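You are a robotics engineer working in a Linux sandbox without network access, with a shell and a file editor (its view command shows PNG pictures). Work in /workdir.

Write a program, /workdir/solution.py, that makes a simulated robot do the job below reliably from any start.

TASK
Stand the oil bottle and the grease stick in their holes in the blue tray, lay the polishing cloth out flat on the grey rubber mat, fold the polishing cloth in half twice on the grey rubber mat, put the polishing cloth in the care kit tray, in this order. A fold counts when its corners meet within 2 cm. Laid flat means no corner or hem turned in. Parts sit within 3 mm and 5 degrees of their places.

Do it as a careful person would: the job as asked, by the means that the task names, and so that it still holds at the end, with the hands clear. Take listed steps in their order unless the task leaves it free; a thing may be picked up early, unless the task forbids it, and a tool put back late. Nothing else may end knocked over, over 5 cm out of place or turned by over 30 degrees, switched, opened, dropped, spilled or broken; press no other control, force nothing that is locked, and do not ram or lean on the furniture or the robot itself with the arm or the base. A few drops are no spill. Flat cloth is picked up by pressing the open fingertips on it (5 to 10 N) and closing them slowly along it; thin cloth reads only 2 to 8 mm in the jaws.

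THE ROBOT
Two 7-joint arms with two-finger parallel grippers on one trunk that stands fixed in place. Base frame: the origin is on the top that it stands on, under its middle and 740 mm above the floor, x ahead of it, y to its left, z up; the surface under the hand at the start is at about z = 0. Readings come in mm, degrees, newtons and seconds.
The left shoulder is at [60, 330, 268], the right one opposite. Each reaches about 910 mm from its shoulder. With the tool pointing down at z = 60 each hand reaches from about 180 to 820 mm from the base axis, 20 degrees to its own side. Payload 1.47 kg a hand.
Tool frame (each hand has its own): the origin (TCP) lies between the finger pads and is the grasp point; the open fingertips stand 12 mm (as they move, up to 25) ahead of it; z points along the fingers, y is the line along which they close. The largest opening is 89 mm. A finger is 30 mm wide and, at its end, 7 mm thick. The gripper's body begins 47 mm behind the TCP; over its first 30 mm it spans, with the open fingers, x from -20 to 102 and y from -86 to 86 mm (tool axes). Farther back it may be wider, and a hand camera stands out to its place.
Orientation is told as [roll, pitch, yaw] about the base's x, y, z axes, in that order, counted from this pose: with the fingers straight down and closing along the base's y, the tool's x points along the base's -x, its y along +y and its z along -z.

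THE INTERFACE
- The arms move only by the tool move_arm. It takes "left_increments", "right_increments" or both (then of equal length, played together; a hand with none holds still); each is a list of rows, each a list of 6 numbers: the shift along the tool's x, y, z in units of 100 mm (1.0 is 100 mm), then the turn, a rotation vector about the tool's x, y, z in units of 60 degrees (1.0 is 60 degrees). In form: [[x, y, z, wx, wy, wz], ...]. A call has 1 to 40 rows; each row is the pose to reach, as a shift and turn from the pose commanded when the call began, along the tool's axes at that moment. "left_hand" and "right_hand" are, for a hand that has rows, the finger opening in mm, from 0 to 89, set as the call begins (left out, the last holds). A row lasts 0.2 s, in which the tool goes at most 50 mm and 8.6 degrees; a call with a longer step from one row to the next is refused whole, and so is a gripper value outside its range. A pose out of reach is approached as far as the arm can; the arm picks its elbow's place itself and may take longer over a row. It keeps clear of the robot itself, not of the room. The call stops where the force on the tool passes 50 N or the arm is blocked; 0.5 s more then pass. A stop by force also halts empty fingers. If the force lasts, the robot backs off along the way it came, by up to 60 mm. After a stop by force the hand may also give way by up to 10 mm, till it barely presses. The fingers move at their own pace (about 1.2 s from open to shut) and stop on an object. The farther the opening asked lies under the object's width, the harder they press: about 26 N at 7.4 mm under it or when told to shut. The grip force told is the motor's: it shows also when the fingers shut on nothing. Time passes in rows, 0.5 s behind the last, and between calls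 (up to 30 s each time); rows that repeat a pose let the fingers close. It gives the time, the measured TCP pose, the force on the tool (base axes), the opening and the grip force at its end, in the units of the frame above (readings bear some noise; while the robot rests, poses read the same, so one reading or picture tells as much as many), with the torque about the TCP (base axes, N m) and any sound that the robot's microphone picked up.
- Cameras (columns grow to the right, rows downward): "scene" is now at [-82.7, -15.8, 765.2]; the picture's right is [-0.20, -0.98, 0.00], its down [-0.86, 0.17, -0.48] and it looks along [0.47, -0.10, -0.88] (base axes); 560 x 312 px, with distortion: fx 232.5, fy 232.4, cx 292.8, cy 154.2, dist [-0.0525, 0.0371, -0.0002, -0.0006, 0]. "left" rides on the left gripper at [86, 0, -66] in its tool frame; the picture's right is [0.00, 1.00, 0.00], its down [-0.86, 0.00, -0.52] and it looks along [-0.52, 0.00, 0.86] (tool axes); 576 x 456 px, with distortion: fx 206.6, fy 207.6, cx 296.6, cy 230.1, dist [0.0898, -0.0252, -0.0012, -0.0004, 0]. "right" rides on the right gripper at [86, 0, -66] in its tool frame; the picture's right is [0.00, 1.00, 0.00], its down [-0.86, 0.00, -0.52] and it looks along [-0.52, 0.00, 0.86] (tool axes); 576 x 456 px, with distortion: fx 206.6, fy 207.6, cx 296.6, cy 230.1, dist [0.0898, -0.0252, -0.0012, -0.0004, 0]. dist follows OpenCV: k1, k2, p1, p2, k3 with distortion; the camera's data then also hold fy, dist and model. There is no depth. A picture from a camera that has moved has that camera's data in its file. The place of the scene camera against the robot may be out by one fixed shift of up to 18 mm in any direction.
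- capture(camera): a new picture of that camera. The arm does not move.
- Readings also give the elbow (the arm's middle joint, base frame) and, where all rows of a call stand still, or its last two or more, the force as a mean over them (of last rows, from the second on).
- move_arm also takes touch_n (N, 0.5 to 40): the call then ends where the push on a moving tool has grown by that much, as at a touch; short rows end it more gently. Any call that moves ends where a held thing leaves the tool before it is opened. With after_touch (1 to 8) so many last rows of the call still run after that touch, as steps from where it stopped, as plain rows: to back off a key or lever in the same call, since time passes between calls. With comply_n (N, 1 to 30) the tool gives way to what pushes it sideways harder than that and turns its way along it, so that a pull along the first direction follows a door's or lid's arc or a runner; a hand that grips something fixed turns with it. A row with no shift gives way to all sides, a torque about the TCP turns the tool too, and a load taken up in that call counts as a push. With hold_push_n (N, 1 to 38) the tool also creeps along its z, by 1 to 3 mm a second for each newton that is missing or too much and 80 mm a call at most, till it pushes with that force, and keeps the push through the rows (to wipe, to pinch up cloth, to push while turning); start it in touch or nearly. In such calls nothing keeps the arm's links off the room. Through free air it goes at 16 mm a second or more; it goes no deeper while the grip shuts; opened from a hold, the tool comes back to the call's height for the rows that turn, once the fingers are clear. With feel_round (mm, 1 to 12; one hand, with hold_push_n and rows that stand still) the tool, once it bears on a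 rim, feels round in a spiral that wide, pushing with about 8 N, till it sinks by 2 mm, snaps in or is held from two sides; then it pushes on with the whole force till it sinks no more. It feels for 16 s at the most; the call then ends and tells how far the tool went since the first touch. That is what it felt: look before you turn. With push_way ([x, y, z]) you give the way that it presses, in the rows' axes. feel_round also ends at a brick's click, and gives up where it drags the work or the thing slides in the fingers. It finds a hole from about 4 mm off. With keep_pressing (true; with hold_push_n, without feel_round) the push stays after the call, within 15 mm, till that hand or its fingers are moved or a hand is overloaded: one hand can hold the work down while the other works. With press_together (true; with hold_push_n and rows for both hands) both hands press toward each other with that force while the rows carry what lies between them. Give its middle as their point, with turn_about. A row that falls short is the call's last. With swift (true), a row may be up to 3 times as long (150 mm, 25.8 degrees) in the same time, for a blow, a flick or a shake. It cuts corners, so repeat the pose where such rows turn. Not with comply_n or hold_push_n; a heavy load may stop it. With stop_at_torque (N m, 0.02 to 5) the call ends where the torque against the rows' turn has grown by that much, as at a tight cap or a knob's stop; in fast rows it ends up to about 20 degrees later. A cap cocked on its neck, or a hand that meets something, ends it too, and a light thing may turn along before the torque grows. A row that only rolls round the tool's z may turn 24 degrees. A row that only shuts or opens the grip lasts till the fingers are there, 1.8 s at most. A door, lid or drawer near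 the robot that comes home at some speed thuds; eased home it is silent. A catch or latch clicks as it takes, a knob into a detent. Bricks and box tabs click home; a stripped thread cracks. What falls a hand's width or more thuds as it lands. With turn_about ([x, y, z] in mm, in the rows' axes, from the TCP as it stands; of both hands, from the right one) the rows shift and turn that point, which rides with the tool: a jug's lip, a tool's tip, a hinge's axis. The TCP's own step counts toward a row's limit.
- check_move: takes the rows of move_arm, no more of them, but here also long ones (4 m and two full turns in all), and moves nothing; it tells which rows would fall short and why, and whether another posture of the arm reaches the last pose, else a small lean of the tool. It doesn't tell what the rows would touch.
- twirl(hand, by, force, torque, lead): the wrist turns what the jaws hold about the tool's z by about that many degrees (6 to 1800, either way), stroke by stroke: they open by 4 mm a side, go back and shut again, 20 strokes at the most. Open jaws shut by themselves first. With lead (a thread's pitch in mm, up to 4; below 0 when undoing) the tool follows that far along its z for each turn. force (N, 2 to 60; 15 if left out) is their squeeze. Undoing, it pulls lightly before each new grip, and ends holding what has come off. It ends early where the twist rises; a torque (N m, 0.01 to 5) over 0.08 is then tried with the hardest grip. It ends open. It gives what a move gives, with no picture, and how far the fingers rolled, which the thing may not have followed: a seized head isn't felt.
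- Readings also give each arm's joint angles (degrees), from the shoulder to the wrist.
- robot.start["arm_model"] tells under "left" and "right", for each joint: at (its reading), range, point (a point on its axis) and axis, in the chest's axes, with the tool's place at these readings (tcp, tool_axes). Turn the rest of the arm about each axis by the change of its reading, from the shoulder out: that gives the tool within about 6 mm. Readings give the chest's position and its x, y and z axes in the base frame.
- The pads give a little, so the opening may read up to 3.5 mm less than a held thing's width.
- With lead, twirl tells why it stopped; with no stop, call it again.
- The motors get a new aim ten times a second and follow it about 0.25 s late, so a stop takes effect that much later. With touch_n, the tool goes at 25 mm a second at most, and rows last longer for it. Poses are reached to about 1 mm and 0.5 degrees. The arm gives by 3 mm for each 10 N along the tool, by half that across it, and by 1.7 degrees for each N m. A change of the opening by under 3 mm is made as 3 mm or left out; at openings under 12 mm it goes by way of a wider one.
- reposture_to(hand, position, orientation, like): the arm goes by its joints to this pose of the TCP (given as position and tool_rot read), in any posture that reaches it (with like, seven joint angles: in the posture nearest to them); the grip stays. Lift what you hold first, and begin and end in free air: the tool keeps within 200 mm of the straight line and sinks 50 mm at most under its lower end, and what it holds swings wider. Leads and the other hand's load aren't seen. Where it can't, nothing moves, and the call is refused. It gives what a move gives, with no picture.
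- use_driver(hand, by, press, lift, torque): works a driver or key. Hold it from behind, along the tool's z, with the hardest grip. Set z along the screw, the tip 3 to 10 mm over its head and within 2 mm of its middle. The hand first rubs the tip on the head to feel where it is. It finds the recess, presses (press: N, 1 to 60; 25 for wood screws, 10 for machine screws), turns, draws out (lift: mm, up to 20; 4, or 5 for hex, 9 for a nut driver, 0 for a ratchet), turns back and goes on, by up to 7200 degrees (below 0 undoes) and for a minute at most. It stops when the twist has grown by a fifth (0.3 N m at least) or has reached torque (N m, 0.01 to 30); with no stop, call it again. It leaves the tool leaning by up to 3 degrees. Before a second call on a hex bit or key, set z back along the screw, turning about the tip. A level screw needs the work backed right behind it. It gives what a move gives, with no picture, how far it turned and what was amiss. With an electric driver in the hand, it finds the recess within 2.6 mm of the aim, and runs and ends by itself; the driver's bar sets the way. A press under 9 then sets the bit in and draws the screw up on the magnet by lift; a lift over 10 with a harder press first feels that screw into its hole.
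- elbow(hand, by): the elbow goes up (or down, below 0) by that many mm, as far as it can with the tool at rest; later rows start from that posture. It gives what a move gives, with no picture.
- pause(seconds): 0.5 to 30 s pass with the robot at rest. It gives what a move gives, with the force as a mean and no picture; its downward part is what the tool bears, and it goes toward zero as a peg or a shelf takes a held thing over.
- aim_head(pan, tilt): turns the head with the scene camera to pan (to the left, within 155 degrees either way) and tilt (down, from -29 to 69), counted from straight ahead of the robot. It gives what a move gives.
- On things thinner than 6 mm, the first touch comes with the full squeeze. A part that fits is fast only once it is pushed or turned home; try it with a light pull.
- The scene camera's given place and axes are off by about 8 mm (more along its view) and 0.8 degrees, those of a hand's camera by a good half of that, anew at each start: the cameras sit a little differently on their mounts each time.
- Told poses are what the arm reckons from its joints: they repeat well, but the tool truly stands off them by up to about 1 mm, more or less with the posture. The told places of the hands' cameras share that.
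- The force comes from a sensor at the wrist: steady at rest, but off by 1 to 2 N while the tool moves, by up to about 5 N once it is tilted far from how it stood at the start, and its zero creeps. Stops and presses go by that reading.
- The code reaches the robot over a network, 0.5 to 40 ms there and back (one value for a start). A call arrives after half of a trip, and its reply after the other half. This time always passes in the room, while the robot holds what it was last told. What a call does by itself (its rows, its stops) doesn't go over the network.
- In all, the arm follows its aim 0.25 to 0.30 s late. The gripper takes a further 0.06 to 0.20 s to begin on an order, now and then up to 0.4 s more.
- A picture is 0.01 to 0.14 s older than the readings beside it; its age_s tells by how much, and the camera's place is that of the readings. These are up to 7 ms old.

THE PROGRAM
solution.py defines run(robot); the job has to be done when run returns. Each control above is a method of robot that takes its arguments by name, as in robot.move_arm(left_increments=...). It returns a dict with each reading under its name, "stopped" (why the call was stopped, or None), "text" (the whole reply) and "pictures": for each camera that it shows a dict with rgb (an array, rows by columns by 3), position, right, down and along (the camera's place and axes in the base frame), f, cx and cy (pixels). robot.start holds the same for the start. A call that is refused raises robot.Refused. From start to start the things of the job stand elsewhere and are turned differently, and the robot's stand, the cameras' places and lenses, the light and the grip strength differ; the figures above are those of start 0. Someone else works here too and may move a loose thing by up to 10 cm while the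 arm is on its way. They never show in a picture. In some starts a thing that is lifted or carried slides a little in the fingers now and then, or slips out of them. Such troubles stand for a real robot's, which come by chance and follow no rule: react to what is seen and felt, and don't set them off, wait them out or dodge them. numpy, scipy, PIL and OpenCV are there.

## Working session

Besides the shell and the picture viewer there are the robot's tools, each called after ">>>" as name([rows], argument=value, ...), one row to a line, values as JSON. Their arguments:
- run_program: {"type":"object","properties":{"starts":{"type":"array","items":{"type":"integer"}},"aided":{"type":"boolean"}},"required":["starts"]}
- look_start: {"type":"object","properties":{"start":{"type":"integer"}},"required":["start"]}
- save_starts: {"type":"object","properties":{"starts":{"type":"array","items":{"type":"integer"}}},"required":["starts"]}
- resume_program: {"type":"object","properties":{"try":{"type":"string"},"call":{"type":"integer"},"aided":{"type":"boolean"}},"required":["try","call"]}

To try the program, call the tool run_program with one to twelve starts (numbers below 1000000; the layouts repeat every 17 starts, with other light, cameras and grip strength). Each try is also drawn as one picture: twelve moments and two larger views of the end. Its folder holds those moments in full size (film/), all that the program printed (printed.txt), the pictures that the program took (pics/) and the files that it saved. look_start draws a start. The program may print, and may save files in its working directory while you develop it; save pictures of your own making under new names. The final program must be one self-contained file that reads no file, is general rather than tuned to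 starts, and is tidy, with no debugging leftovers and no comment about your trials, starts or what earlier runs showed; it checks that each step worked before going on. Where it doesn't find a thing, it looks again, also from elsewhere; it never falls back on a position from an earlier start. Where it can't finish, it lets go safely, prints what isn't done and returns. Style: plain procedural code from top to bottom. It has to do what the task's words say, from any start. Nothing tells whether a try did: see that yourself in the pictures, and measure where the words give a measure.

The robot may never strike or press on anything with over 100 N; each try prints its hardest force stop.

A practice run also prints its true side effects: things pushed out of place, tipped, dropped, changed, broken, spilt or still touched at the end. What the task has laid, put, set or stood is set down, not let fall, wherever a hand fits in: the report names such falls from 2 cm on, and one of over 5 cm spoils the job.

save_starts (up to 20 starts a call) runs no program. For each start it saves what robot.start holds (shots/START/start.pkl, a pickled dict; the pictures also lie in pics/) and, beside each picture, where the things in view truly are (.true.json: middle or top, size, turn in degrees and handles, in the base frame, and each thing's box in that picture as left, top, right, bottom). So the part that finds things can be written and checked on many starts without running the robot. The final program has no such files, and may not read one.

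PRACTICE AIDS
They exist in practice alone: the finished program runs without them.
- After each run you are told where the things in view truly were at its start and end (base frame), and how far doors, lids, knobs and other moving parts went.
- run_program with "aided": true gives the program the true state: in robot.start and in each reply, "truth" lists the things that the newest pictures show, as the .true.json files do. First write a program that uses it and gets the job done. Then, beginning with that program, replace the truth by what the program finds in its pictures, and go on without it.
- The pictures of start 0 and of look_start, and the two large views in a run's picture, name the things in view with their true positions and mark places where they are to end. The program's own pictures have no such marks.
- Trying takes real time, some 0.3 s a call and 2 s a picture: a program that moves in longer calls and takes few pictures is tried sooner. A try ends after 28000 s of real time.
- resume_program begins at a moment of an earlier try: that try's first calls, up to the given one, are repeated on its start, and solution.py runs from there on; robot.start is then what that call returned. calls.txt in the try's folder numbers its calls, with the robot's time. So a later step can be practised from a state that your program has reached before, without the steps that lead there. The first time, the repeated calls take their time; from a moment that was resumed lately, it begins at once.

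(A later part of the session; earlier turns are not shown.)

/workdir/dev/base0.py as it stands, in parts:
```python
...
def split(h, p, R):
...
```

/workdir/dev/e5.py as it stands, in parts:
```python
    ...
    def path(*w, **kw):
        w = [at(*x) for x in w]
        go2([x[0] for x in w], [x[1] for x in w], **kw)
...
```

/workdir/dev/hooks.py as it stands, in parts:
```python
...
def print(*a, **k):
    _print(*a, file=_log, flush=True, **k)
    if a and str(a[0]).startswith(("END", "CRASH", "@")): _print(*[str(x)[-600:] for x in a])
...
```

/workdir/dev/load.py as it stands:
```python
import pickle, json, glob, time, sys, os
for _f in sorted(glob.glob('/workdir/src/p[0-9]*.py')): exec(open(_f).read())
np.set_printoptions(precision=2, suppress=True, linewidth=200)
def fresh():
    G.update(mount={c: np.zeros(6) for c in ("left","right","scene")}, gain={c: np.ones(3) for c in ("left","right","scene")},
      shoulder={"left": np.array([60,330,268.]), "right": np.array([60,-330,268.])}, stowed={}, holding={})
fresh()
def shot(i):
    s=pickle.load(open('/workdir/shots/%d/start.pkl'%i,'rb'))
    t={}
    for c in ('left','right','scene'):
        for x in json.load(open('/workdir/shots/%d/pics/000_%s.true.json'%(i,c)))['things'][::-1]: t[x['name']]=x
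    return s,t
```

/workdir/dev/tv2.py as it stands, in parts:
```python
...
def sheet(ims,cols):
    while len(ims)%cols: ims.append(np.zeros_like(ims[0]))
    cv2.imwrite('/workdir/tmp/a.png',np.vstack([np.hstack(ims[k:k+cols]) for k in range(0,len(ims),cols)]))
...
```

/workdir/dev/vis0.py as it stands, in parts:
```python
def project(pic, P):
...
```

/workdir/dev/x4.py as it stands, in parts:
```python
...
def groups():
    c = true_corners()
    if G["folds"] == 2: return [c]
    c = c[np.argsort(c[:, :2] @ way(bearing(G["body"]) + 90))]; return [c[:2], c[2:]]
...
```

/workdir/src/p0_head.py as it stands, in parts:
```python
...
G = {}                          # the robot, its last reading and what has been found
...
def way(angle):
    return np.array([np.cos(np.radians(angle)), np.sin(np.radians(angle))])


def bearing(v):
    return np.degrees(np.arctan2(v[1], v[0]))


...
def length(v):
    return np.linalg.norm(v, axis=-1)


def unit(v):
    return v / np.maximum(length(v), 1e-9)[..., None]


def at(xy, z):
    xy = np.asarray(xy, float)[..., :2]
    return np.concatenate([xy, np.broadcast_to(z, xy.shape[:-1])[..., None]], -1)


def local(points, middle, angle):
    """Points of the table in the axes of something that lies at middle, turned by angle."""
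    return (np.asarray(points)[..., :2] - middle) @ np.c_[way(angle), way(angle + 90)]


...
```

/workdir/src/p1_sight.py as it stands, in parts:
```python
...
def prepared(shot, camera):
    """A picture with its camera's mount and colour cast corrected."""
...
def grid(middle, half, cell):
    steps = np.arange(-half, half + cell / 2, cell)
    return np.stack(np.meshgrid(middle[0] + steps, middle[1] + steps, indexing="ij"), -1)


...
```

```bash
cd /workdir; cat dev/trace.py dev/res.py dev/hooks.py dev/lay.py dev/tr.py dev/pk.py dev/tv2.py; ls runs/086_start27 | head -30; ls runs/086_start27/*.pkl | wc -l; df -h /workdir | tail -1
```

```text
open_trace = "find_mat find_tray held_offset find_part relay_part insert_part stow_part tip_near smooth pinch_corners close_on in_reach pinch_edge drag_out trail_out plan_relay lay_flat shake_out stretch plan_fold fold hem_ahead edge_middle flatten stow_cloth pinch_top draw_into_bay on_one_level".split()

def resume(robot):
    """rebuild G from the saved picture nearest before this moment"""
    import glob
    t, best = robot.start["t"], None
    for folder in FOLDERS:
        for f in sorted(glob.glob("/workdir/runs/%s/v*.pkl" % folder))[::-1]:
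            d = pickle.load(open(f, "rb"))
            if abs(d["reading"]["t"] - t) < 0.25 and length(np.subtract(d["reading"]["left_position"], robot.start["left_position"])) < 2 \
               and length(np.subtract(d["reading"]["right_position"], robot.start["right_position"])) < 2:
                best = f; break
            if d["reading"]["t"] < t - 1: break
        if best: break
    print("@ resumed", best)
    D["pic"] = d["pic"]; G.update(d["G"]); G.update(robot=robot, reading=robot.start); G["survey"]["rgb"] = G["survey"]["rgb"].astype(np.float32); D["truth"].update({k: v for k, v in d["all"].items() if k not in D["truth"]})
def true_corners():
    return np.array(D["truth"]["polishing cloth"]["own_corners"], float)

# ================= dev hooks (not part of the final program) =================
import pickle, time, inspect, sys, traceback
np.set_printoptions(precision=1, suppress=True, linewidth=220, legacy="1.25")
_print, _log = print, open("log.txt", "w")
def print(*a, **k):
    _print(*a, file=_log, flush=True, **k)
    if a and str(a[0]).startswith(("END", "CRASH", "@")): _print(*[str(x)[-600:] for x in a])
D = {"n": 0, "T": time.time(), "truth": {}}
_SKIP = {"play", "move", "stay", "_w", "_move_arm", "_capture", "capture", "travel_together", "press_and_slide", "work_pressed", "<module>", "run", "<lambda>", "<genexpr>", "<listcomp>"}
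def _who(k=3):
    f, out = sys._getframe(1), []
    while f and len(out) < k:
        if f.f_code.co_name not in _SKIP and f.f_globals is globals(): out.append(f.f_code.co_name)
        f = f.f_back
    return out
def _note(r):
    for t in r.get("truth") or []: D["truth"][t["name"] + ("" if "centre" in t or t["name"] != "care kit tray" else " bay")] = t
def _cloth():
    t = D["truth"].get("polishing cloth")
    return "" if not t else "C %s top %d open %.2f" % (str(np.array(t["own_corners"]).astype(int).tolist()).replace(" ", ""), t["top_z"], t["lies_open"])
def _parts():
    return " ".join("%s %s t%s" % (n[0], np.array(D["truth"][n]["centre"]).astype(int), D["truth"][n].get("tilt")) for n in ("rail oil bottle", "grease stick") if n in D["truth"])
def _fmt(v):
    if isinstance(v, dict): return "{" + ", ".join("%s: %s" % (k, _fmt(x)) for k, x in v.items()) + "}" if "rgb" not in v and "outline" not in v else "<>"
    if isinstance(v, (list, tuple)): return "(" + ", ".join(_fmt(x) for x in v[:10]) + ")"
    if isinstance(v, np.ndarray): return str(v) if v.size <= 8 else "<%s>" % (v.shape,)
    if isinstance(v, (float, np.floating)): return "%.2f" % v
    return str(v)
class _Robot:
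    def __init__(s, r): s.r = r; s.start = r.start; s.Refused = r.Refused; _note(r.start)
    def __getattr__(s, k): return getattr(s.r, k)
    def move_arm(s, **kw):
        r = s.r.move_arm(**kw); _note(r)
        line = "  %.1f %s" % (r["t"], "<".join(_who(2)))
        for h in HANDS:
            if h + "_increments" in kw:
                line += " | %s %s %s F%s g%.1f/%.0f" % (h[0], np.array(r[h + "_position"]), np.array(r[h + "_tool_rot"]).round().astype(int), np.array(r[h + "_contact_force"]).round().astype(int), r[h + "_finger_gap"], r[h + "_grasp_force"])
        who = _who(9)
        print(line, (r["stopped"] or "")[:90], _parts() if any("part" in w for w in who) else _cloth() if "travel" not in who else "")
        if "short" in r["text"] or "could not" in r["text"]: print("     TEXT", [l for l in r["text"].split("\n") if "short" in l or "could not" in l], r["left_joint angles"], r["right_joint angles"])
        return r
    def capture(s, camera):
        r = s.r.capture(camera=camera); _note(r); D["n"] += 1
        name = "v%03d_%s_%s" % (D["n"], camera[0], "-".join(w for w in _who(4) if w not in ("look_down", "search_pictures"))[:30])
        keep = {k: v for k, v in G.items() if k not in ("robot", "reading", "tray picture")}
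        if "survey" in keep: keep["survey"] = {k: v.astype(np.uint8) if k == "rgb" else v for k, v in keep["survey"].items() if k == "rgb" or np.size(v) < 100}
        pickle.dump(dict(pic=r["pictures"][camera], cam=camera, truth=r.get("truth"), all=dict(D["truth"]), G=keep, reading={k: v for k, v in G["reading"].items() if k not in ("pictures", "arm_model")}), open(name + ".pkl", "wb"))
        print("  PIC", name)
        return r
def _trace(*names):
    for name in names:
        if name not in globals(): continue
        def make(f, name):
            def _w(*a, **k):
                T = time.process_time()
                try: out = f(*a, **k)
                except RuntimeError as e:
                    print("!!", name, "raised", e); raise
                print(">>", name, _fmt(a), "->", _fmt(out), "(cpu %.1f, real %.0f)" % (time.process_time() - T, time.time() - D["T"]))
                return out
            return _w
        globals()[name] = make(globals()[name], name)
_run = run
def run(robot):
    try: _run(_Robot(robot))
    except SystemError: print("@ out of time")
    except Exception: print("CRASH", traceback.format_exc())
    print("END", _cloth(), _parts(), "real %.0f" % (time.time() - D["T"]))
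_trace(*open_trace)
# lay.py folders -> per-layer offsets (x toward hems of the last fold, y toward the loose side) after each fold and after the draw
import re,sys,glob,numpy as np
def nums(s): return np.array([float(x) for x in re.findall(r'-?\d+\.?\d*',s)])
def C(l): return nums(re.findall(r'C (\[\[.*?\]\])',l)[0]).reshape(4,3)
def P(l,h): return nums(re.findall(r'\| %s \[(.*?)\]'%h,l)[0])
def unit(v): return v/np.linalg.norm(v)
def perp(l): v=unit((P(l,'l')-P(l,'r'))[:2]); return np.array([v[1],-v[0]])
def fmt(c,x,y,order):
    q=np.c_[c[:,:2]@x,c[:,:2]@y]; q-=q[order].mean(0)
    return ' '.join('(%3.0f %3.0f z%2.0f)'%(*q[k],c[k,2]) for k in order)+' =%2.0f'%max(np.linalg.norm(c[a]-c[b]) for a in order for b in order), q[order]
S2,S3=[],[]
for r in sys.argv[1:]:
  for f in sorted(glob.glob('/workdir/runs/%s/log.txt'%r),key=lambda f:int(re.findall(r'start(\d+)',f)[0])):
    L=open(f).read().split('\n'); name=f.split('/')[-2].replace('_start',':'); top1=None
    for k,l in enumerate(L):
        if l.startswith('# FOLD'):
            up=[x for x in L[:k] if '<take_up' in x][-1]; lay=[x for x in L[:k] if '<lay_down' in x and '| r' in x]; end=lay[-2]; c=C(l)
            n=perp(end); side=np.sign((c[:,:2].mean(0)-(P(end,'l')+P(end,'r'))[:2]/2)@n); body=side*n
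            top=side*(C(up)[:,:2]-(P(up,'l')+P(up,'r'))[:2]/2)@perp(up)>0
            if l.startswith('# FOLD1'):
                top1=top; t=np.array([-body[1],body[0]]); out=[]
                for e in (1,-1):
                    ks=np.argsort(e*c[:,:2]@t)[2:]; ks=ks[np.argsort(top[ks])]; d=c[ks[1]]-c[ks[0]]
                    out.append('T-B (%3.0f out %3.0f) zB%2.0f zT%2.0f'%(d[:2]@body,e*d[:2]@t,c[ks[0],2],c[ks[1],2]))
                print(name,'F1',' | '.join(out))
            elif top1 is not None:
                rank=np.where(top,np.where(top1,3,2),np.where(top1,0,1)); order=list(np.argsort(rank))
                t=np.array([-body[1],body[0]]); loose=np.sign((c[:,:2].mean(0)-(P(end,'l')+P(end,'r'))[:2]/2)@t); y=loose*t
                s,q2=fmt(c,body,y,order); print(name,'   F2',s,'roll %.0f'%abs(nums(re.findall(r'\| r \[.*?\] \[(.*?)\]',end)[0])[0]))
                if np.abs(q2).max()<14: S2.append(q2)
        if l.startswith('# DRAWN'):
            x=-unit(np.array([1,1.])) if 'start3/' not in f else np.array([0,-1.]); s,q=fmt(C(l),x,loose*np.array([-x[1],x[0]]),order); print(name,'   DR',s)
            if np.abs(q2).max()<14: S3.append(q-q2)
np.set_printoptions(precision=1,suppress=True)
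for n,S in (('F2',S2),('draw change',S3)):
    if S: print(n,len(S),'mean',np.mean(S,0).tolist().__repr__() if 0 else np.mean(S,0).ravel(),'sd',np.std(S,0).ravel())
# tr.py folder [n] : the calls before each trouble
import sys,re
L=[l.rstrip() for l in open('/workdir/runs/%s/log.txt'%sys.argv[1])]; n=int(sys.argv[2]) if len(sys.argv)>2 else 3; most=int(sys.argv[3]) if len(sys.argv)>3 else 9
for k,l in enumerate(L):
    if l.startswith('Trouble') and most:
        most-=1
        for x in [x for x in L[max(k-14,0):k] if not x.startswith(('!!','>>',' ['))][-n:]: print(re.sub(r' +',' ',x).replace('move_arm<','')[:330])
        print('  ',[x.split()[1] for x in L[max(k-8,0):k] if x.startswith('!!')],l[:200])
# pk.py n(1|2) cols cell folders -> rectified, contrast-enhanced close-ups of the folded corners (body to the top)
exec(open('/workdir/dev/load.py').read())
def peeks(folder,n):
    for f in sorted(glob.glob('/workdir/runs/%s/v*peek*.pkl'%folder)):
        d=pickle.load(open(f,'rb'))
        if d['G']['folds']==n and d['all']['polishing cloth']['lies_open']<(0.3 if n==2 else 0.6): yield f,d
def rectified(f,d,cell,half=55,marks=True):
    G.update(d['G']); pic=prepared(d['pic'],d['cam']); c=np.array(d['all']['polishing cloth']['own_corners'],float)
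    p=np.array(d['reading'][d['cam']+'_position'][:2]); yaw=d['reading'][d['cam']+'_tool_rot'][2]
    near=c[length(c[:,:2]-p)<120]; mid=near[:,:2].mean(0)+18*way(yaw)
    g=grid((0,0),half,cell); ground=mid-g[...,:1]*way(yaw)-g[...,1:]*way(yaw+90)
    rc=project(pic,at(ground,5)); im=np.stack([map_coordinates(pic['rgb'][...,k],rc,order=3) for k in (2,1,0)],-1).clip(0,255).astype(np.uint8).copy()
    for q in near:
        hit=pic['place']+(q-pic['place'])*(5-pic['place'][2])/(q[2]-pic['place'][2]); l=-local(hit,mid,yaw)
        if marks: cv2.circle(im,tuple(np.int32((l[::-1]+half)/cell).tolist()),3,(0,0,255),1,cv2.LINE_AA)
    lab='%s %.0f'%(f.split('/')[-2].replace('_start',':'),max(length(a-b) for a in near for b in near))
    cv2.putText(im,lab,(3,12),0,0.45,(0,0,0),3);cv2.putText(im,lab,(3,12),0,0.45,(255,255,255),1)
    return im
def sheet(ims,cols):
    while len(ims)%cols: ims.append(np.zeros_like(ims[0]))
    cv2.imwrite('/workdir/tmp/a.png',np.vstack([np.hstack(ims[k:k+cols]) for k in range(0,len(ims),cols)]))
if len(sys.argv)>4 and sys.argv[0].endswith('pk.py'):
    sheet([rectified(f,d,float(sys.argv[3])) for r in sys.argv[4:] for f,d in peeks(r,int(sys.argv[1]))],int(sys.argv[2]))
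# tv2.py cols half cell files... -> tmp/a.png top views about the true cloth centre (x up, y left)
exec(open('/workdir/dev/load.py').read())
def view(f,half,cell,mid=None,z=4):
    d=pickle.load(open(f,'rb')); G.update(d['G']); pic=prepared(d['pic'],d['cam'])
    t=[x for x in d['truth'] or [] if x['name']=='polishing cloth']
    t=t[0] if t else d['all'].get('polishing cloth')
    if mid is None: mid=t['centre'][:2] if t and half>150 else d['reading'][d['cam']+'_position'][:2] if t else G['cloth']
    ground=grid(mid,half,cell); rc=project(pic,at(ground,z))
    im=np.stack([map_coordinates(pic['rgb'][...,k],rc,order=1) for k in (2,1,0)],-1).clip(0,255).astype(np.uint8).copy()
    for k,c in enumerate(t['own_corners'] if t else []):
        cv2.circle(im,tuple(np.int32(np.round((np.array(c[:2])-ground[0,0])/cell))[::-1].tolist()),4,[(0,0,255),(255,0,0),(255,0,255),(0,0,0)][k],1,cv2.LINE_AA)
    im=im[::-1,::-1].copy()
    lab=f.split('/')[-2].replace('_start',':')+' '+os.path.basename(f)[1:6]+' '+os.path.basename(f)[7:-4].replace('look_at_cloth-','')[:14]
    cv2.putText(im,lab,(3,12),0,0.4,(0,0,0),3);cv2.putText(im,lab,(3,12),0,0.4,(255,255,255),1)
    return im
def sheet(ims,cols):
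    while len(ims)%cols: ims.append(np.zeros_like(ims[0]))
    cv2.imwrite('/workdir/tmp/a.png',np.vstack([np.hstack(ims[k:k+cols]) for k in range(0,len(ims),cols)]))
if __name__=='__main__' and len(sys.argv)>4:
    sheet([view(f,float(sys.argv[2]),float(sys.argv[3])) for f in sys.argv[4:]],int(sys.argv[1]))
calls.txt
film
film.png
log.txt
pics
printed.txt
solution.py
v001_s_survey-find_mat-worked.pkl
v002_r_find_mat-worked.pkl
v003_r_find_mat-worked.pkl
v004_r_find_mat-worked.pkl
v005_l_find_mat-worked.pkl
v006_l_find_mat-worked.pkl
v007_l_find_mat-worked.pkl
v008_s_survey-find_part-stow_part.pkl
v009_r_take_part-relay_part-stow_part.pkl
v010_s_survey-find_tray-stow_part.pkl
v011_l_find_tray-stow_part-worked.pkl
v012_l_take_part-insert_part-stow_par.pkl
v013_l_insert_part-stow_part-worked.pkl
v014_l_seat_part-insert_part-stow_par.pkl
v015_l_stow_part-worked.pkl
v016_l_find_tray-stow_part.pkl
v017_s_survey-find_part-stow_part.pkl
v018_r_take_part-relay_part-stow_part.pkl
v019_l_find_tray-stow_part.pkl
v020_l_take_part-insert_part-stow_par.pkl
v021_l_insert_part-stow_part-worked.pkl
v022_l_seat_part-insert_part-stow_par.pkl
v023_l_stow_part-worked.pkl
78
/dev/vda        252G  5.3G   76G   7% /
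```

```bash
cd /workdir; python3 dev/tv2.py 6 300 2.2 $(ls runs/086_start27/v*find_cloth*flatten*.pkl | head -12) $(ls runs/086_start28/v*find_cloth*flatten*.pkl | head -12) ; ls runs/086_start27/v*find_cloth*.pkl runs/086_start28/v*find_cloth*.pkl | head -50
```

```text
runs/086_start27/v024_s_survey-find_cloth-flatten.pkl
runs/086_start27/v025_r_look_at_cloth-find_cloth-flatt.pkl
runs/086_start27/v031_s_survey-find_cloth-flatten.pkl
runs/086_start27/v032_l_look_at_cloth-find_cloth-flatt.pkl
runs/086_start27/v038_l_look_at_cloth-find_cloth-flatt.pkl
runs/086_start27/v041_l_look_at_cloth-find_cloth-flatt.pkl
runs/086_start27/v044_l_look_at_cloth-find_cloth-flatt.pkl
runs/086_start27/v047_l_look_at_cloth-find_cloth-flatt.pkl
runs/086_start27/v050_l_look_at_cloth-find_cloth-flatt.pkl
runs/086_start27/v051_l_look_at_cloth-find_cloth-flatt.pkl
runs/086_start27/v054_l_look_at_cloth-find_cloth-flatt.pkl
runs/086_start27/v057_l_look_at_cloth-find_cloth-flatt.pkl
runs/086_start27/v065_l_look_at_cloth-find_cloth-fold.pkl
runs/086_start27/v070_l_look_at_cloth-find_cloth-fold.pkl
runs/086_start27/v075_l_look_at_cloth-find_cloth-stow_.pkl
runs/086_start27/v078_l_look_at_cloth-find_cloth-stow_.pkl
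runs/086_start28/v024_s_survey-find_cloth-flatten.pkl
runs/086_start28/v025_r_look_at_cloth-find_cloth-flatt.pkl
runs/086_start28/v031_l_look_at_cloth-find_cloth-flatt.pkl
runs/086_start28/v034_l_look_at_cloth-find_cloth-flatt.pkl
runs/086_start28/v035_l_look_at_cloth-find_cloth-flatt.pkl
runs/086_start28/v038_l_look_at_cloth-find_cloth-flatt.pkl
runs/086_start28/v039_l_look_at_cloth-find_cloth-flatt.pkl
runs/086_start28/v042_l_look_at_cloth-find_cloth-flatt.pkl
runs/086_start28/v043_l_look_at_cloth-find_cloth-flatt.pkl
runs/086_start28/v046_l_look_at_cloth-find_cloth-flatt.pkl
runs/086_start28/v047_l_look_at_cloth-find_cloth-flatt.pkl
runs/086_start28/v050_l_look_at_cloth-find_cloth-flatt.pkl
runs/086_start28/v053_l_look_at_cloth-find_cloth-flatt.pkl
runs/086_start28/v054_l_look_at_cloth-find_cloth-flatt.pkl
runs/086_start28/v057_l_look_at_cloth-find_cloth-flatt.pkl
runs/086_start28/v058_l_look_at_cloth-find_cloth-flatt.pkl
runs/086_start28/v061_l_look_at_cloth-find_cloth-flatt.pkl
runs/086_start28/v075_s_survey-find_cloth-flatten.pkl
runs/086_start28/v076_l_look_at_cloth-find_cloth-flatt.pkl
```

```bash
cd /workdir; python3 dev/tv2.py 6 280 2.2 runs/086_start27/v0{32,38,41,47,51,54}_l*.pkl runs/086_start28/v0{31,35,39,43,47,54}_l*.pkl $(ls runs/086_start20/v*_[lr]_look_at_cloth-find_cloth*.pkl | tail -n +2 | awk 'NR%2==0' | head -6)
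```

```text
(no output)
```

View /workdir/tmp/a.png

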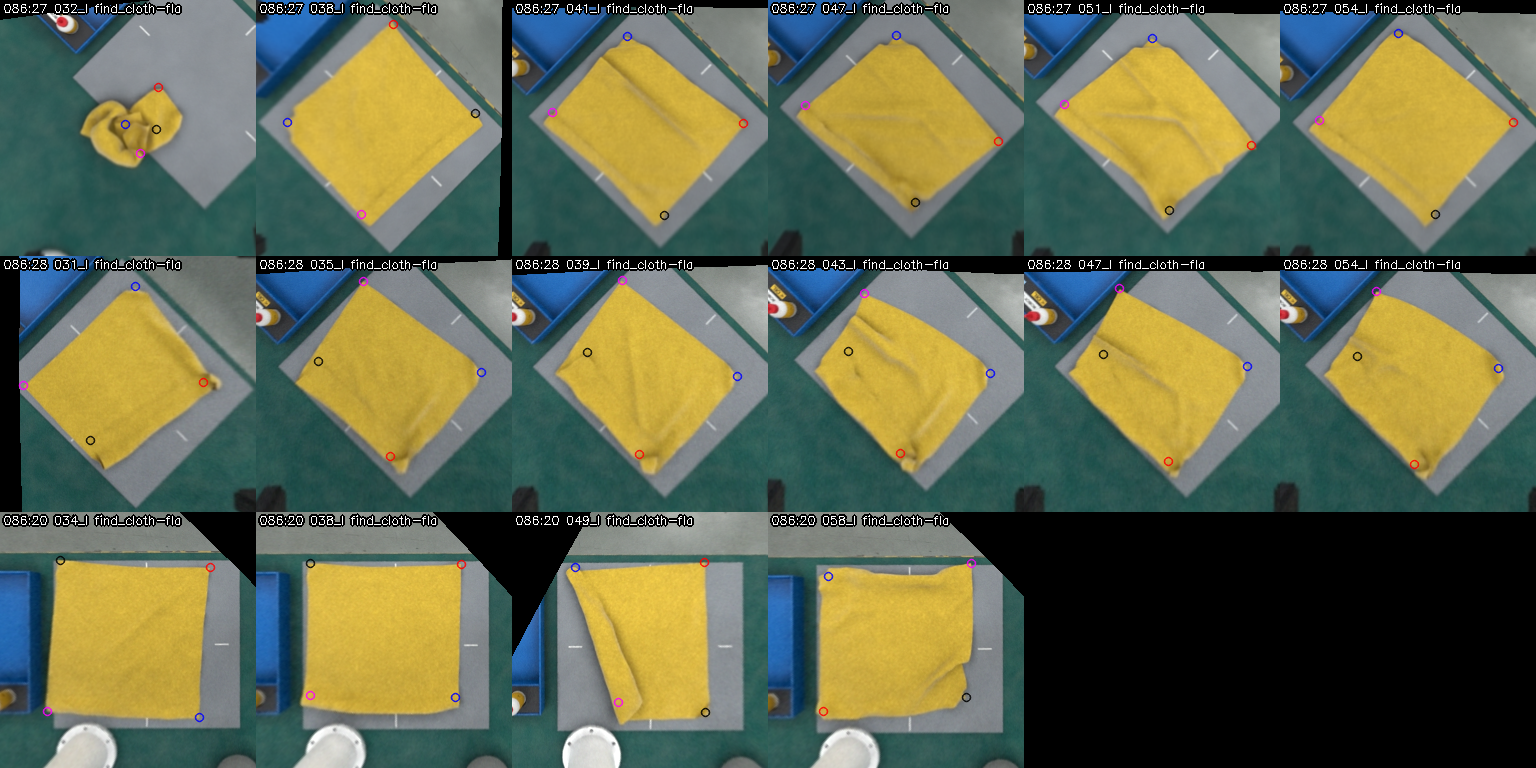

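```bash
cd /workdir; python3 dev/tv2.py 5 151 1.0 $(for s in 17 18 19 22 24 27 30 31 32 33; do ls runs/086_start$s/v*find_cloth-stow*.pkl | head -1; done); cp tmp/a.png tmp/b.png; python3 dev/pk.py 2 5 0.36 '086_start*'
```

```text
(no output)
```

View /workdir/tmp/b.png

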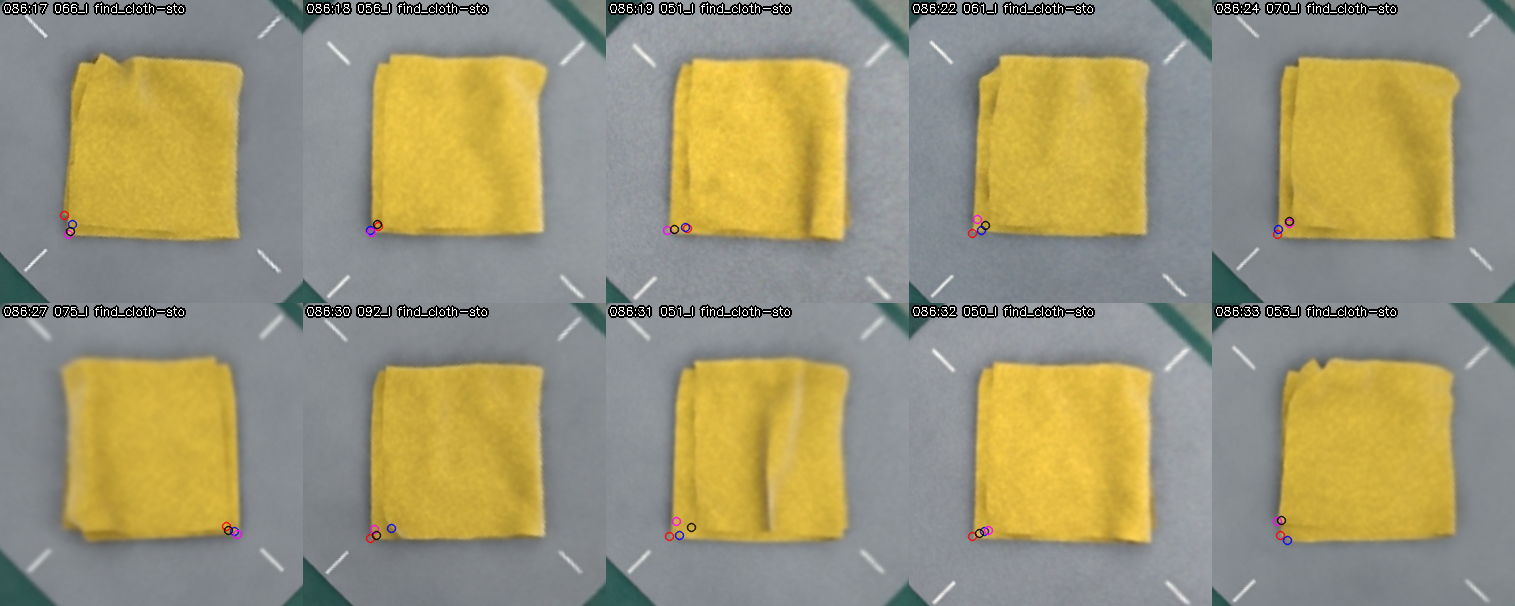

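View /workdir/tmp/a.png

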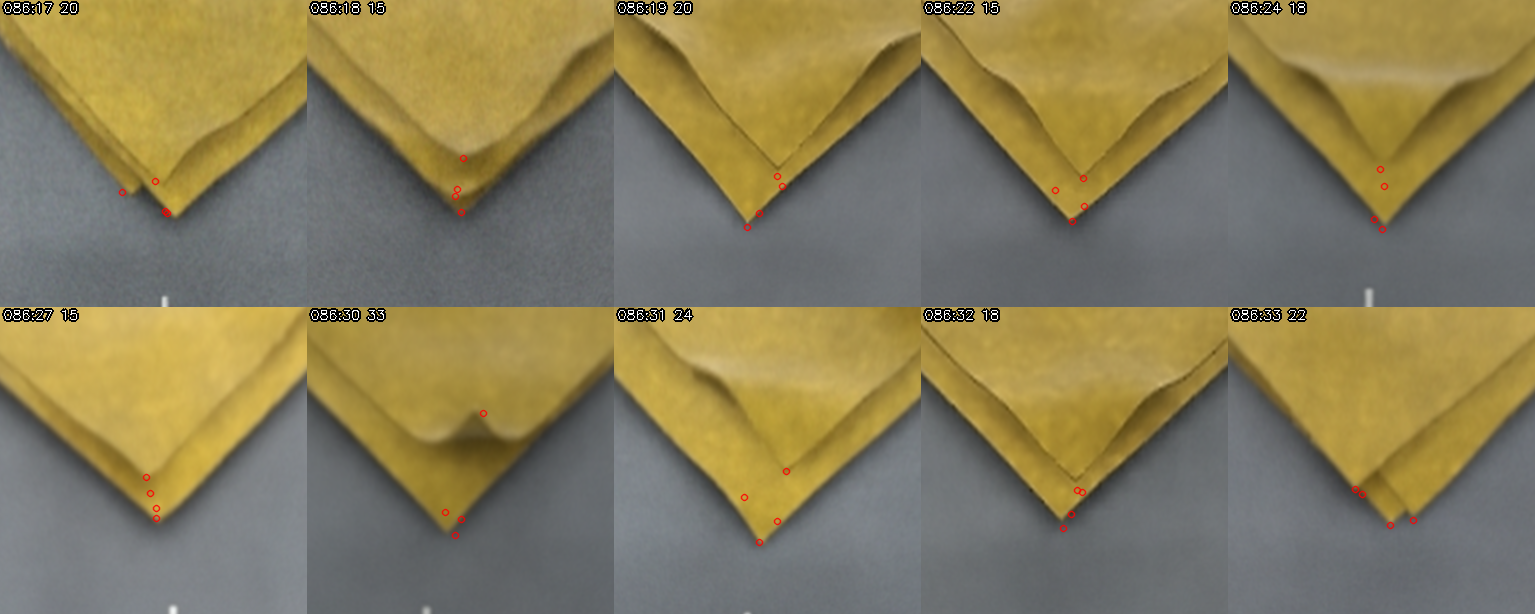

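```bash
cd /workdir; for s in 17 33 22 31 19 32 18 24; do echo "== $s"; awk '/^# FOLD1/{f=1} f&&/^# FOLD2/{exit} f' runs/086_start$s/log.txt | grep -E "hem_ahead|take_up|close_ridge" | sed -E 's/\(cpu.*//; s/ +/ /g; s/move_arm<//' | awk '/hem_ahead/{print $2,$3,$(NF)} /close_ridge/{a=a" | "$0; n++; s=$0; gsub(/C \[\[.*/,"",s); m=split(s,t," "); o=""; for(i=1;i<=m;i++) if(t[i]~/^g[0-9]/) o=o" "t[i]; print "   close",o} /take_up/{print substr($0,1,220)}' | tr '\n' ';' | cut -c1-520; echo; done
```

```text
== 17
v062_l_hem_ahead-bare_lower_hem-fold-  v062_l_hem_ahead-bare_lower_hem-fold-;hem_ahead (left, 4.00;v063_l_hem_ahead-bare_lower_hem-fold-  v063_l_hem_ahead-bare_lower_hem-fold-;hem_ahead (left, -0.38; 641.0 take_up | l [467.1 43.3 40.7] [ 0 -20 -62] F[0 0 0] g4.0/22 | r [530.4 -71.2 39.2] [ 1 -8 119] F[-1 0 1] g2.4/10 C [[594,121,17],[336,-21,6],[330,-20,4],[591,118,13]] top 38 open 0.45;

== 33
v049_l_hem_ahead-bare_lower_hem-fold-  v049_l_hem_ahead-bare_lower_hem-fold-;hem_ahead (left, 2.12;v050_l_hem_ahead-bare_lower_hem-fold-  v050_l_hem_ahead-bare_lower_hem-fold-;hem_ahead (left, 1.25; 501.3 take_up | l [394.7 44.8 41.9] [ 0 -20 -60] F[0 0 0] g3.2/8 | r [462.3 -69.9 38.7] [ 1 -8 120] F[0 0 0] g2.5/6 C [[515,129,8],[260,-26,4],[265,-20,6],[520,126,8]] top 38 open 0.46;

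== 22
v057_l_hem_ahead-bare_lower_hem-fold-  v057_l_hem_ahead-bare_lower_hem-fold-;hem_ahead (left, 5.00;v058_l_hem_ahead-bare_lower_hem-fold-  v058_l_hem_ahead-bare_lower_hem-fold-;hem_ahead (left, 4.50; 541.0 take_up | l [405.7 45.1 41.7] [ 0 -20 -62] F[0 0 0] g5.3/5 | r [466.5 -70.1 41.5] [ 1 -8 118] F[-1 0 0] g2.8/4 C [[267,-10,8],[532,122,12],[526,125,10],[276,-12,8]] top 43 open 0.45;

== 31
v047_l_hem_ahead-bare_lower_hem-fold-  v047_l_hem_ahead-bare_lower_hem-fold-;hem_ahead (left, 1.38;v048_l_hem_ahead-bare_lower_hem-fold-  v048_l_hem_ahead-bare_lower_hem-fold-;hem_ahead (left, 3.62; 488.9 take_up | l [470.6 45.8 40. ] [ 0 -20 -60] F[ 0 -1 0] g3.6/28 | r [535.2 -70.6 38.7] [ 0 -8 119] F[0 1 0] g2.1/28 C [[338,-28,4],[594,128,8],[595,126,9],[347,-22,7]] top 37 open 0.45;

== 19
v047_l_hem_ahead-bare_lower_hem-fold-  v047_l_hem_ahead-bare_lower_hem-fold-;hem_ahead (left, -1.38;v048_l_hem_ahead-bare_lower_hem-fold-  v048_l_hem_ahead-bare_lower_hem-fold-;hem_ahead (left, 1.50; 454.1 take_up | l [399.4 50.9 40. ] [ 0 -20 -61] F[ 0 -1 0] g2.8/28 | r [467.3 -71. 40.8] [ 1 -8 119] F[-1 2 0] g2.4/4 C [[529,125,10],[270,-11,6],[262,-13,4],[530,126,9]] top 37 open 0.46;

== 32
v046_l_hem_ahead-bare_lower_hem-fold-  v046_l_hem_ahead-bare_lower_hem-fold-;hem_ahead (left, -1.88;v047_l_hem_ahead-bare_lower_hem-fold-  v047_l_hem_ahead-bare_lower_hem-fold-;hem_ahead (left, 1.50; 440.0 take_up | l [391.8 50.8 40.6] [ 0 -20 -58] F[0 0 0] g3.2/20 | r [463.8 -67.5 40.4] [ 1 -8 121] F[-1 0 0] g2.5/20 C [[257,-21,4],[264,-19,6],[523,127,7],[519,130,7]] top 37 open 0.45;

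== 18
v052_l_hem_ahead-bare_lower_hem-fold-  v052_l_hem_ahead-bare_lower_hem-fold-;hem_ahead (left, 2.12;v053_l_hem_ahead-bare_lower_hem-fold-  v053_l_hem_ahead-bare_lower_hem-fold-;hem_ahead (left, 0.00; 512.4 take_up | l [398.5 45.7 41.7] [ 0 -20 -60] F[ 0 0 -1] g3.2/28 | r [464.7 -69.7 40. ] [ 1 -8 120] F[0 1 0] g2.7/28 C [[266,-18,13],[264,-23,11],[519,132,4],[520,126,6]] top 38 open 0.46;

== 24
v066_l_hem_ahead-bare_lower_hem-fold-  v066_l_hem_ahead-bare_lower_hem-fold-;hem_ahead (left, 0.62;v067_l_hem_ahead-bare_lower_hem-fold-  v067_l_hem_ahead-bare_lower_hem-fold-;hem_ahead (left, 0.62; 730.7 take_up | l [465.5 50.7 41. ] [ 0 -20 -60] F[0 0 0] g3.0/21 | r [533.3 -66.6 39.6] [ 0 -8 120] F[-1 0 0] g2.3/8 C [[329,-19,4],[592,131,10],[592,128,16],[343,-13,6]] top 36 open 0.45;
```

```bash
cd /workdir; cat dev/load.py; cat > tmp/hv.py <<'E'
exec(open('/workdir/dev/tv2.py').read().split("if __name__")[0])
ims=[]
for k in (0,1):
  for s in (17,33,22,31,19,32):
    f=sorted(glob.glob('/workdir/runs/086_start%d/v*hem_ahead-bare*.pkl'%s))[k]
    d=pickle.load(open(f,'rb')); im=d['pic']['rgb'][60:400,130:470,::-1].copy(); im=cv2.resize(im,(256,256),interpolation=cv2.INTER_AREA)
    cv2.putText(im,str(s),(3,12),0,0.4,(255,255,255),1); ims.append(im)
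sheet(ims,6)
E
python3 tmp/hv.py
```

```text
import pickle, json, glob, time, sys, os
for _f in sorted(glob.glob('/workdir/src/p[0-9]*.py')): exec(open(_f).read())
np.set_printoptions(precision=2, suppress=True, linewidth=200)
def fresh():
    G.update(mount={c: np.zeros(6) for c in ("left","right","scene")}, gain={c: np.ones(3) for c in ("left","right","scene")},
      shoulder={"left": np.array([60,330,268.]), "right": np.array([60,-330,268.])}, stowed={}, holding={})
fresh()
def shot(i):
    s=pickle.load(open('/workdir/shots/%d/start.pkl'%i,'rb'))
    t={}
    for c in ('left','right','scene'):
        for x in json.load(open('/workdir/shots/%d/pics/000_%s.true.json'%(i,c)))['things'][::-1]: t[x['name']]=x
    return s,t
```

View /workdir/tmp/a.png

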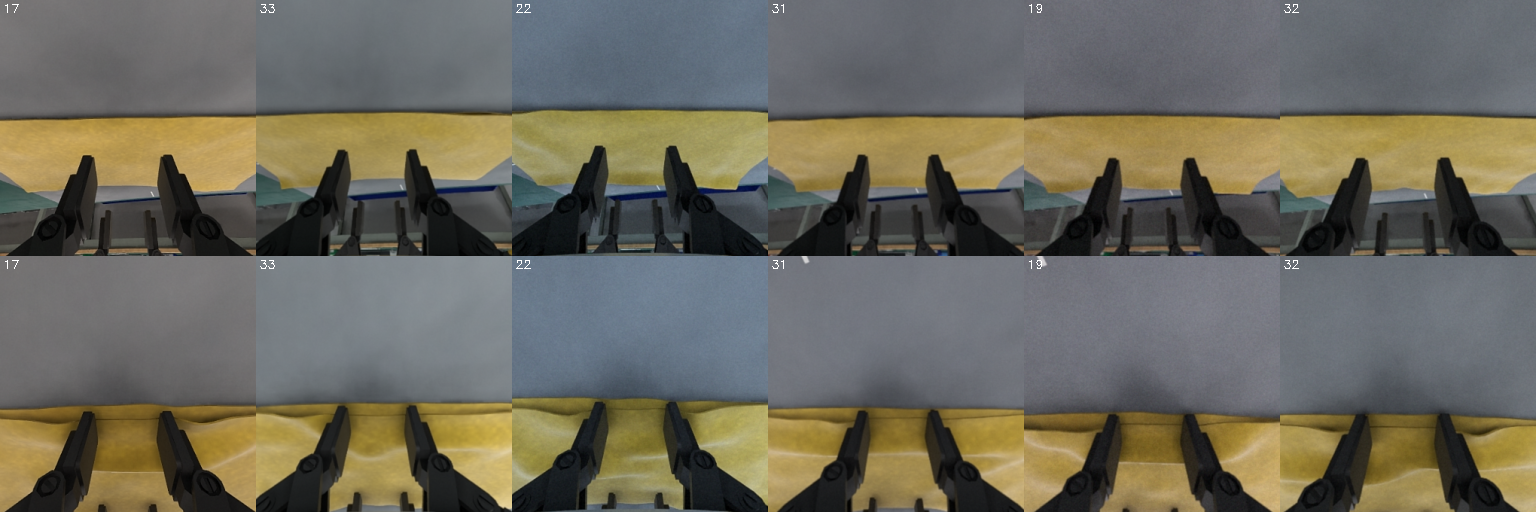

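```bash
cd /workdir; for s in 17 18 30 33 31 19 22 24 27 32; do echo "== $s"; awk '/^# WIPED/{f=1} f' runs/086_start$s/log.txt | grep -E "^ +[0-9.]+ (move_arm<)?(press_on|close_on|take_up|draw_into_bay)" | sed -E 's/ +/ /g; s/move_arm<//' | python3 -c "
import sys,re,numpy as np
L=[l for l in sys.stdin]
def nums(s): return np.array([float(x) for x in re.findall(r'-?\d+\.?\d*',s)])
out=[]
for l in L:
    g=re.findall(r'g([\d.]+)/(\d+)',l); C=re.findall(r'C (\[\[.*?\]\])',l); top=re.findall(r'top (\d+)',l)
    if not C: continue
    c=nums(C[0]).reshape(4,3); out.append((l.split()[1][:5],g[0],c,top[0],nums(re.findall(r'\| l \[(.*?)\]',l)[0]),nums(re.findall(r'\| l \[.*?\] \[(.*?)\]',l)[0])))
k=out[0][2][:,2].argmax(); c0=out[0][2]
print(' ',' '.join('%s g%s t%s d%.0f'%(n[0],g[0],t,np.linalg.norm((c[k]-c0[k])[:2]-np.delete(c-c0,k,0)[:,:2].mean(0))) for n,g,c,t,p,r in out))
print('  pinch',out[1][4],out[1][5],'end',out[-2][4],out[-2][5],'corners',out[-1][2][:,:2].mean(0))
"; done; python3 dev/tv2.py 5 151 1.0 $(for s in 17 18 30 33 31 19 22 24 27 32; do ls runs/086_start$s/v*find_cloth-stow*.pkl | tail -1; done)
```

```text
== 17
  c g53.9 t28 d0 p g54.8 t28 d1 p g55.2 t28 d1 c g55.2 t28 d0 c g39.6 t28 d0 c g25.5 t28 d0 c g14.1 t30 d0 c g4.4 t29 d0 t g2.4 t30 d0 d g2.4 t46 d19 d g45.5 t27 d19
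  pinch [570.    2.8  27.2] [ 4.  0. 88.] end [796.4 260.3  51.1] [ -8.   9. 134.] corners [642.25 204.25]
== 18
  c g54.0 t23 d0 p g55.1 t20 d2 c g55.1 t22 d2 c g39.2 t22 d2 c g26.5 t21 d2 c g15.9 t22 d2 c g4.3 t34 d3 t g4.1 t35 d2 d g3.5 t48 d23 d g44.8 t22 d23
  pinch [526.9   1.7  26.1] [ 4.  0. 90.] end [727.  257.5  50. ] [  0.   0. 135.] corners [572. 228.]
== 30
  c g53.8 t28 d0 p g55.0 t29 d2 c g55.4 t29 d1 c g39.4 t29 d2 c g26.1 t29 d4 c g16.0 t28 d7 c g9.4 t29 d19 t g7.4 t35 d18 d g3.9 t52 d40 d g44.5 t32 d37
  pinch [564.9   1.9  26.6] [ 4.  0. 91.] end [794.9 259.5  50.5] [ -7.   8. 134.] corners [657.5  219.75]
== 33
  c g54.0 t27 d0 p g54.8 t27 d1 p g54.8 t27 d1 c g55.2 t26 d0 c g39.2 t26 d0 c g26.0 t26 d0 c g12.0 t38 d3 c g3.5 t47 d6 t g3.5 t53 d5 d g3.5 t67 d23 d g44.5 t26 d24
  pinch [526.6  -1.4  26.2] [ 4.  0. 91.] end [730.1 259.   49.9] [  0.   0. 135.] corners [574.5  231.75]
== 31
  c g54.0 t28 d0 p g54.8 t26 d1 p g55.2 t26 d1 c g54.8 t25 d1 c g38.9 t25 d0 c g25.2 t25 d1 c g13.7 t25 d0 c g2.7 t25 d1 t g2.3 t31 d1 d g2.3 t48 d20 d g44.3 t27 d20
  pinch [570.3  -0.6  26.4] [ 4.  0. 90.] end [796.6 256.9  48.8] [ -8.   9. 134.] corners [645.  198.5]
== 19
  c g54.0 t30 d0 p g54.8 t29 d0 c g54.8 t31 d0 c g38.8 t31 d0 c g25.6 t31 d0 c g15.6 t31 d0 c g6.8 t31 d0 t g3.6 t35 d1 d g3.6 t47 d8 d g45.2 t27 d8
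  pinch [524.6   5.8  26.1] [ 4.  0. 90.] end [729.1 257.9  49.3] [  0.   0. 135.] corners [572.5 223.5]
== 22
  c g54.1 t24 d0 p g54.7 t24 d0 c g55.2 t23 d0 c g38.9 t23 d0 c g26.0 t23 d0 c g14.7 t23 d0 c g6.9 t25 d2 t g4.8 t32 d3 d g4.4 t46 d8 d g44.4 t29 d8
  pinch [ 5.279e+02 -2.000e-01  2.680e+01] [ 4.  0. 89.] end [730.7 259.7  51.1] [  0.   0. 135.] corners [573.75 216.5 ]
== 24
  c g53.6 t34 d0 p g54.7 t33 d0 c g55.1 t34 d0 c g39.5 t34 d0 c g24.7 t34 d0 c g14.4 t35 d1 c g9.5 t33 d3 t g4.9 t35 d3 d g4.2 t47 d15 d g44.8 t23 d15
  pinch [563.8   0.6  26.4] [ 4.  0. 89.] end [795.  258.4  50.3] [ -7.   8. 134.] corners [655.   212.75]
== 27
  c g53.6 t29 d0 p g54.7 t30 d1 c g54.7 t27 d2 c g38.9 t27 d2 c g25.5 t27 d2 c g14.7 t26 d1 c g5.5 t29 d1 t g4.8 t32 d1 d g4.8 t53 d8 d g44.9 t29 d8
  pinch [567.1   4.3  26.8] [ 4.  0. 90.] end [793.7 258.1  49.9] [ -6.   8. 136.] corners [761.75 101.75]
== 32
  c g54.0 t29 d0 p g55.1 t29 d0 p g55.4 t29 d0 c g55.4 t29 d0 c g40.3 t29 d0 c g26.3 t29 d0 c g15.1 t28 d1 c g10.1 t31 d1 t g5.0 t36 d2 d g4.3 t41 d6 d g44.3 t23 d6
  pinch [523.2   1.5  26.4] [ 4.  0. 91.] end [726.1 260.7  46.7] [  0.   0. 135.] corners [575. 222.]
```

View /workdir/tmp/a.png

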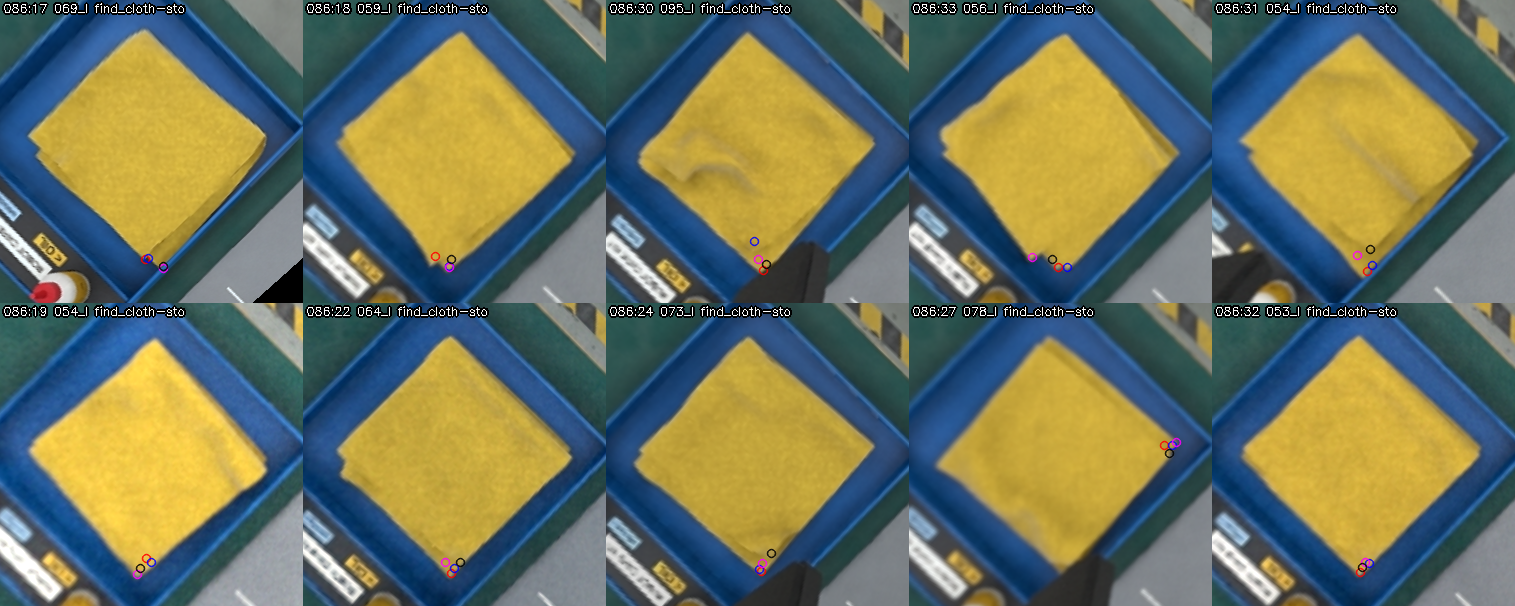

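```bash
cd /workdir; cat > dev/cs.py <<'E'
# cs.py cols 'glob' [minerr] -> close-ups used by corner_seen (inward = up), with fault and true error
exec(open('/workdir/dev/load.py').read())
import re
def items(pattern):
    for lf in sorted(glob.glob('/workdir/runs/%s/log.txt'%pattern),key=lambda f:int(re.findall(r'start(\d+)',f)[0])):
        L=open(lf).read().split('\n'); pic=None; lead=[]
        for l in L:
            if l.startswith('  PIC'): pic=l.split()[1]
            if 'release<set_free' in l:
                P=[np.array(re.findall(r'\| %s \[(.*?)\]'%h,l)[0].split(),float) for h in 'lr']; C=np.array(eval(re.findall(r'C (\[\[.*?\]\])',l)[0]),float)
                lead=[int(length(C[:,:2]-p[:2]).argmin()) for p in P]
            m=re.match(r'#c (\d) f(\d+)\((\d+),z(\d+)\)',l)
            if m: yield os.path.dirname(lf)+'/'+pic+'.pkl',[int(x) for x in m.groups()],lead
def show(f,k,cell=0.4,half=48):
    d=pickle.load(open(f,'rb')); G.update(d['G']); pic=prepared(d['pic'],d['cam']); c=np.array(d['all']['polishing cloth']['own_corners'],float)
    inward=unit(c[:,:2].mean(0)-c[k,:2]); a=bearing(inward); mid=c[k,:2]+12*inward
    g=grid((0,0),half,cell); ground=mid-g[...,:1]*way(a)-g[...,1:]*way(a+90)
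    rc=project(pic,at(ground,4)); im=np.stack([map_coordinates(pic['rgb'][...,j],rc,order=3) for j in (2,1,0)],-1).clip(0,255).astype(np.uint8).copy()
    q=c[k]; hit=pic['place']+(q-pic['place'])*(4-pic['place'][2])/(q[2]-pic['place'][2]); l=-local(hit,mid,a)
    cv2.circle(im,tuple(np.int32((l[::-1]+half)/cell).tolist()),3,(0,0,255),1,cv2.LINE_AA)
    return im
def label(im,lab): cv2.putText(im,lab,(3,12),0,0.42,(0,0,0),3);cv2.putText(im,lab,(3,12),0,0.42,(255,255,255),1); return im
def sheet(ims,cols):
    while len(ims)%cols: ims.append(np.zeros_like(ims[0]))
    cv2.imwrite('/workdir/tmp/a.png',np.vstack([np.hstack(ims[k:k+cols]) for k in range(0,len(ims),cols)]))
if sys.argv[0].endswith('cs.py'):
    least=float(sys.argv[3]); ims=[]
    for f,(k,fault,err,z),lead in items(sys.argv[2]):
        if max(err,z-4)>=least: ims.append(label(show(f,k,0.5),'%s c%d%s f%d e%d z%d'%(f.split('/')[-2].split('start')[1],k,'L' if k in lead else 'T',fault,err,z)))
    print(len(ims)); sheet(ims[:48],int(sys.argv[1]))
E
python3 dev/cs.py 8 '086_start*' 9; python3 - <<'E'
exec(open('/workdir/dev/cs.py').read())
for p in ('084_start*','086_start*'):
  seen={}
  for f,(k,fault,err,z),lead in items(p):
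    key=(f.split('/')[-2],k,tuple(lead))
    seen.setdefault(key,[]).append((fault,err,z))
  for t in 'LT':
    print(p,t,' '.join('%d/%d>%d/%d'%(v[0][1],v[0][2],v[-1][1],v[-1][2]) for key,v in seen.items() if (key[1] in key[2])==(t=='L')))
E
```

```text
36
084_start* L 
084_start* T 10/6>3/4 5/5>5/5 2/4>2/4 3/9>3/9 1/4>1/4 4/4>4/4 2/4>2/4 5/7>5/7 12/12>4/7 5/6>5/6 10/4>6/4 2/4>2/4 6/4>6/4 4/4>2/4 5/15>2/13 8/4>1/4 1/4>1/4 2/4>2/4 1/7>1/7 2/4>2/4 4/9>3/9 4/4>1/4 6/9>7/9 2/4>2/4 3/8>3/8 5/4>3/4 4/4>4/4 3/4>3/4 4/9>4/9 3/4>3/4 11/20>6/16 6/4>6/4 6/4>6/4 8/14>4/11 8/4>8/4 3/10>3/10 6/4>6/4 24/16>5/16 6/4>6/4 3/10>3/10 4/4>4/4 6/4>6/4 8/10>8/10 3/6>3/6
086_start* L 
086_start* T 8/3>2/1 3/4>3/4 14/4>13/4 4/10>5/10 3/7>3/7 13/12>1/6 1/7>1/7 8/4>2/4 7/4>5/4 4/4>4/4 1/4>1/4 3/4>3/4 7/4>4/4 4/4>4/4 18/4>5/4 5/4>2/4 27/4>7/4 5/22>5/4 3/4>5/4 2/7>2/7 3/10>3/10 2/14>2/14 6/12>6/12 2/4>2/4 8/4>7/20 5/4>2/6 23/4>9/23 3/4>2/5 3/4>3/4 3/10>3/10 4/4>2/4 4/4>4/4 5/4>2/4 4/4>1/4 1/4>1/4 2/4>2/4 4/4>4/4 2/4>2/4 11/4>19/4 7/4>3/4
```

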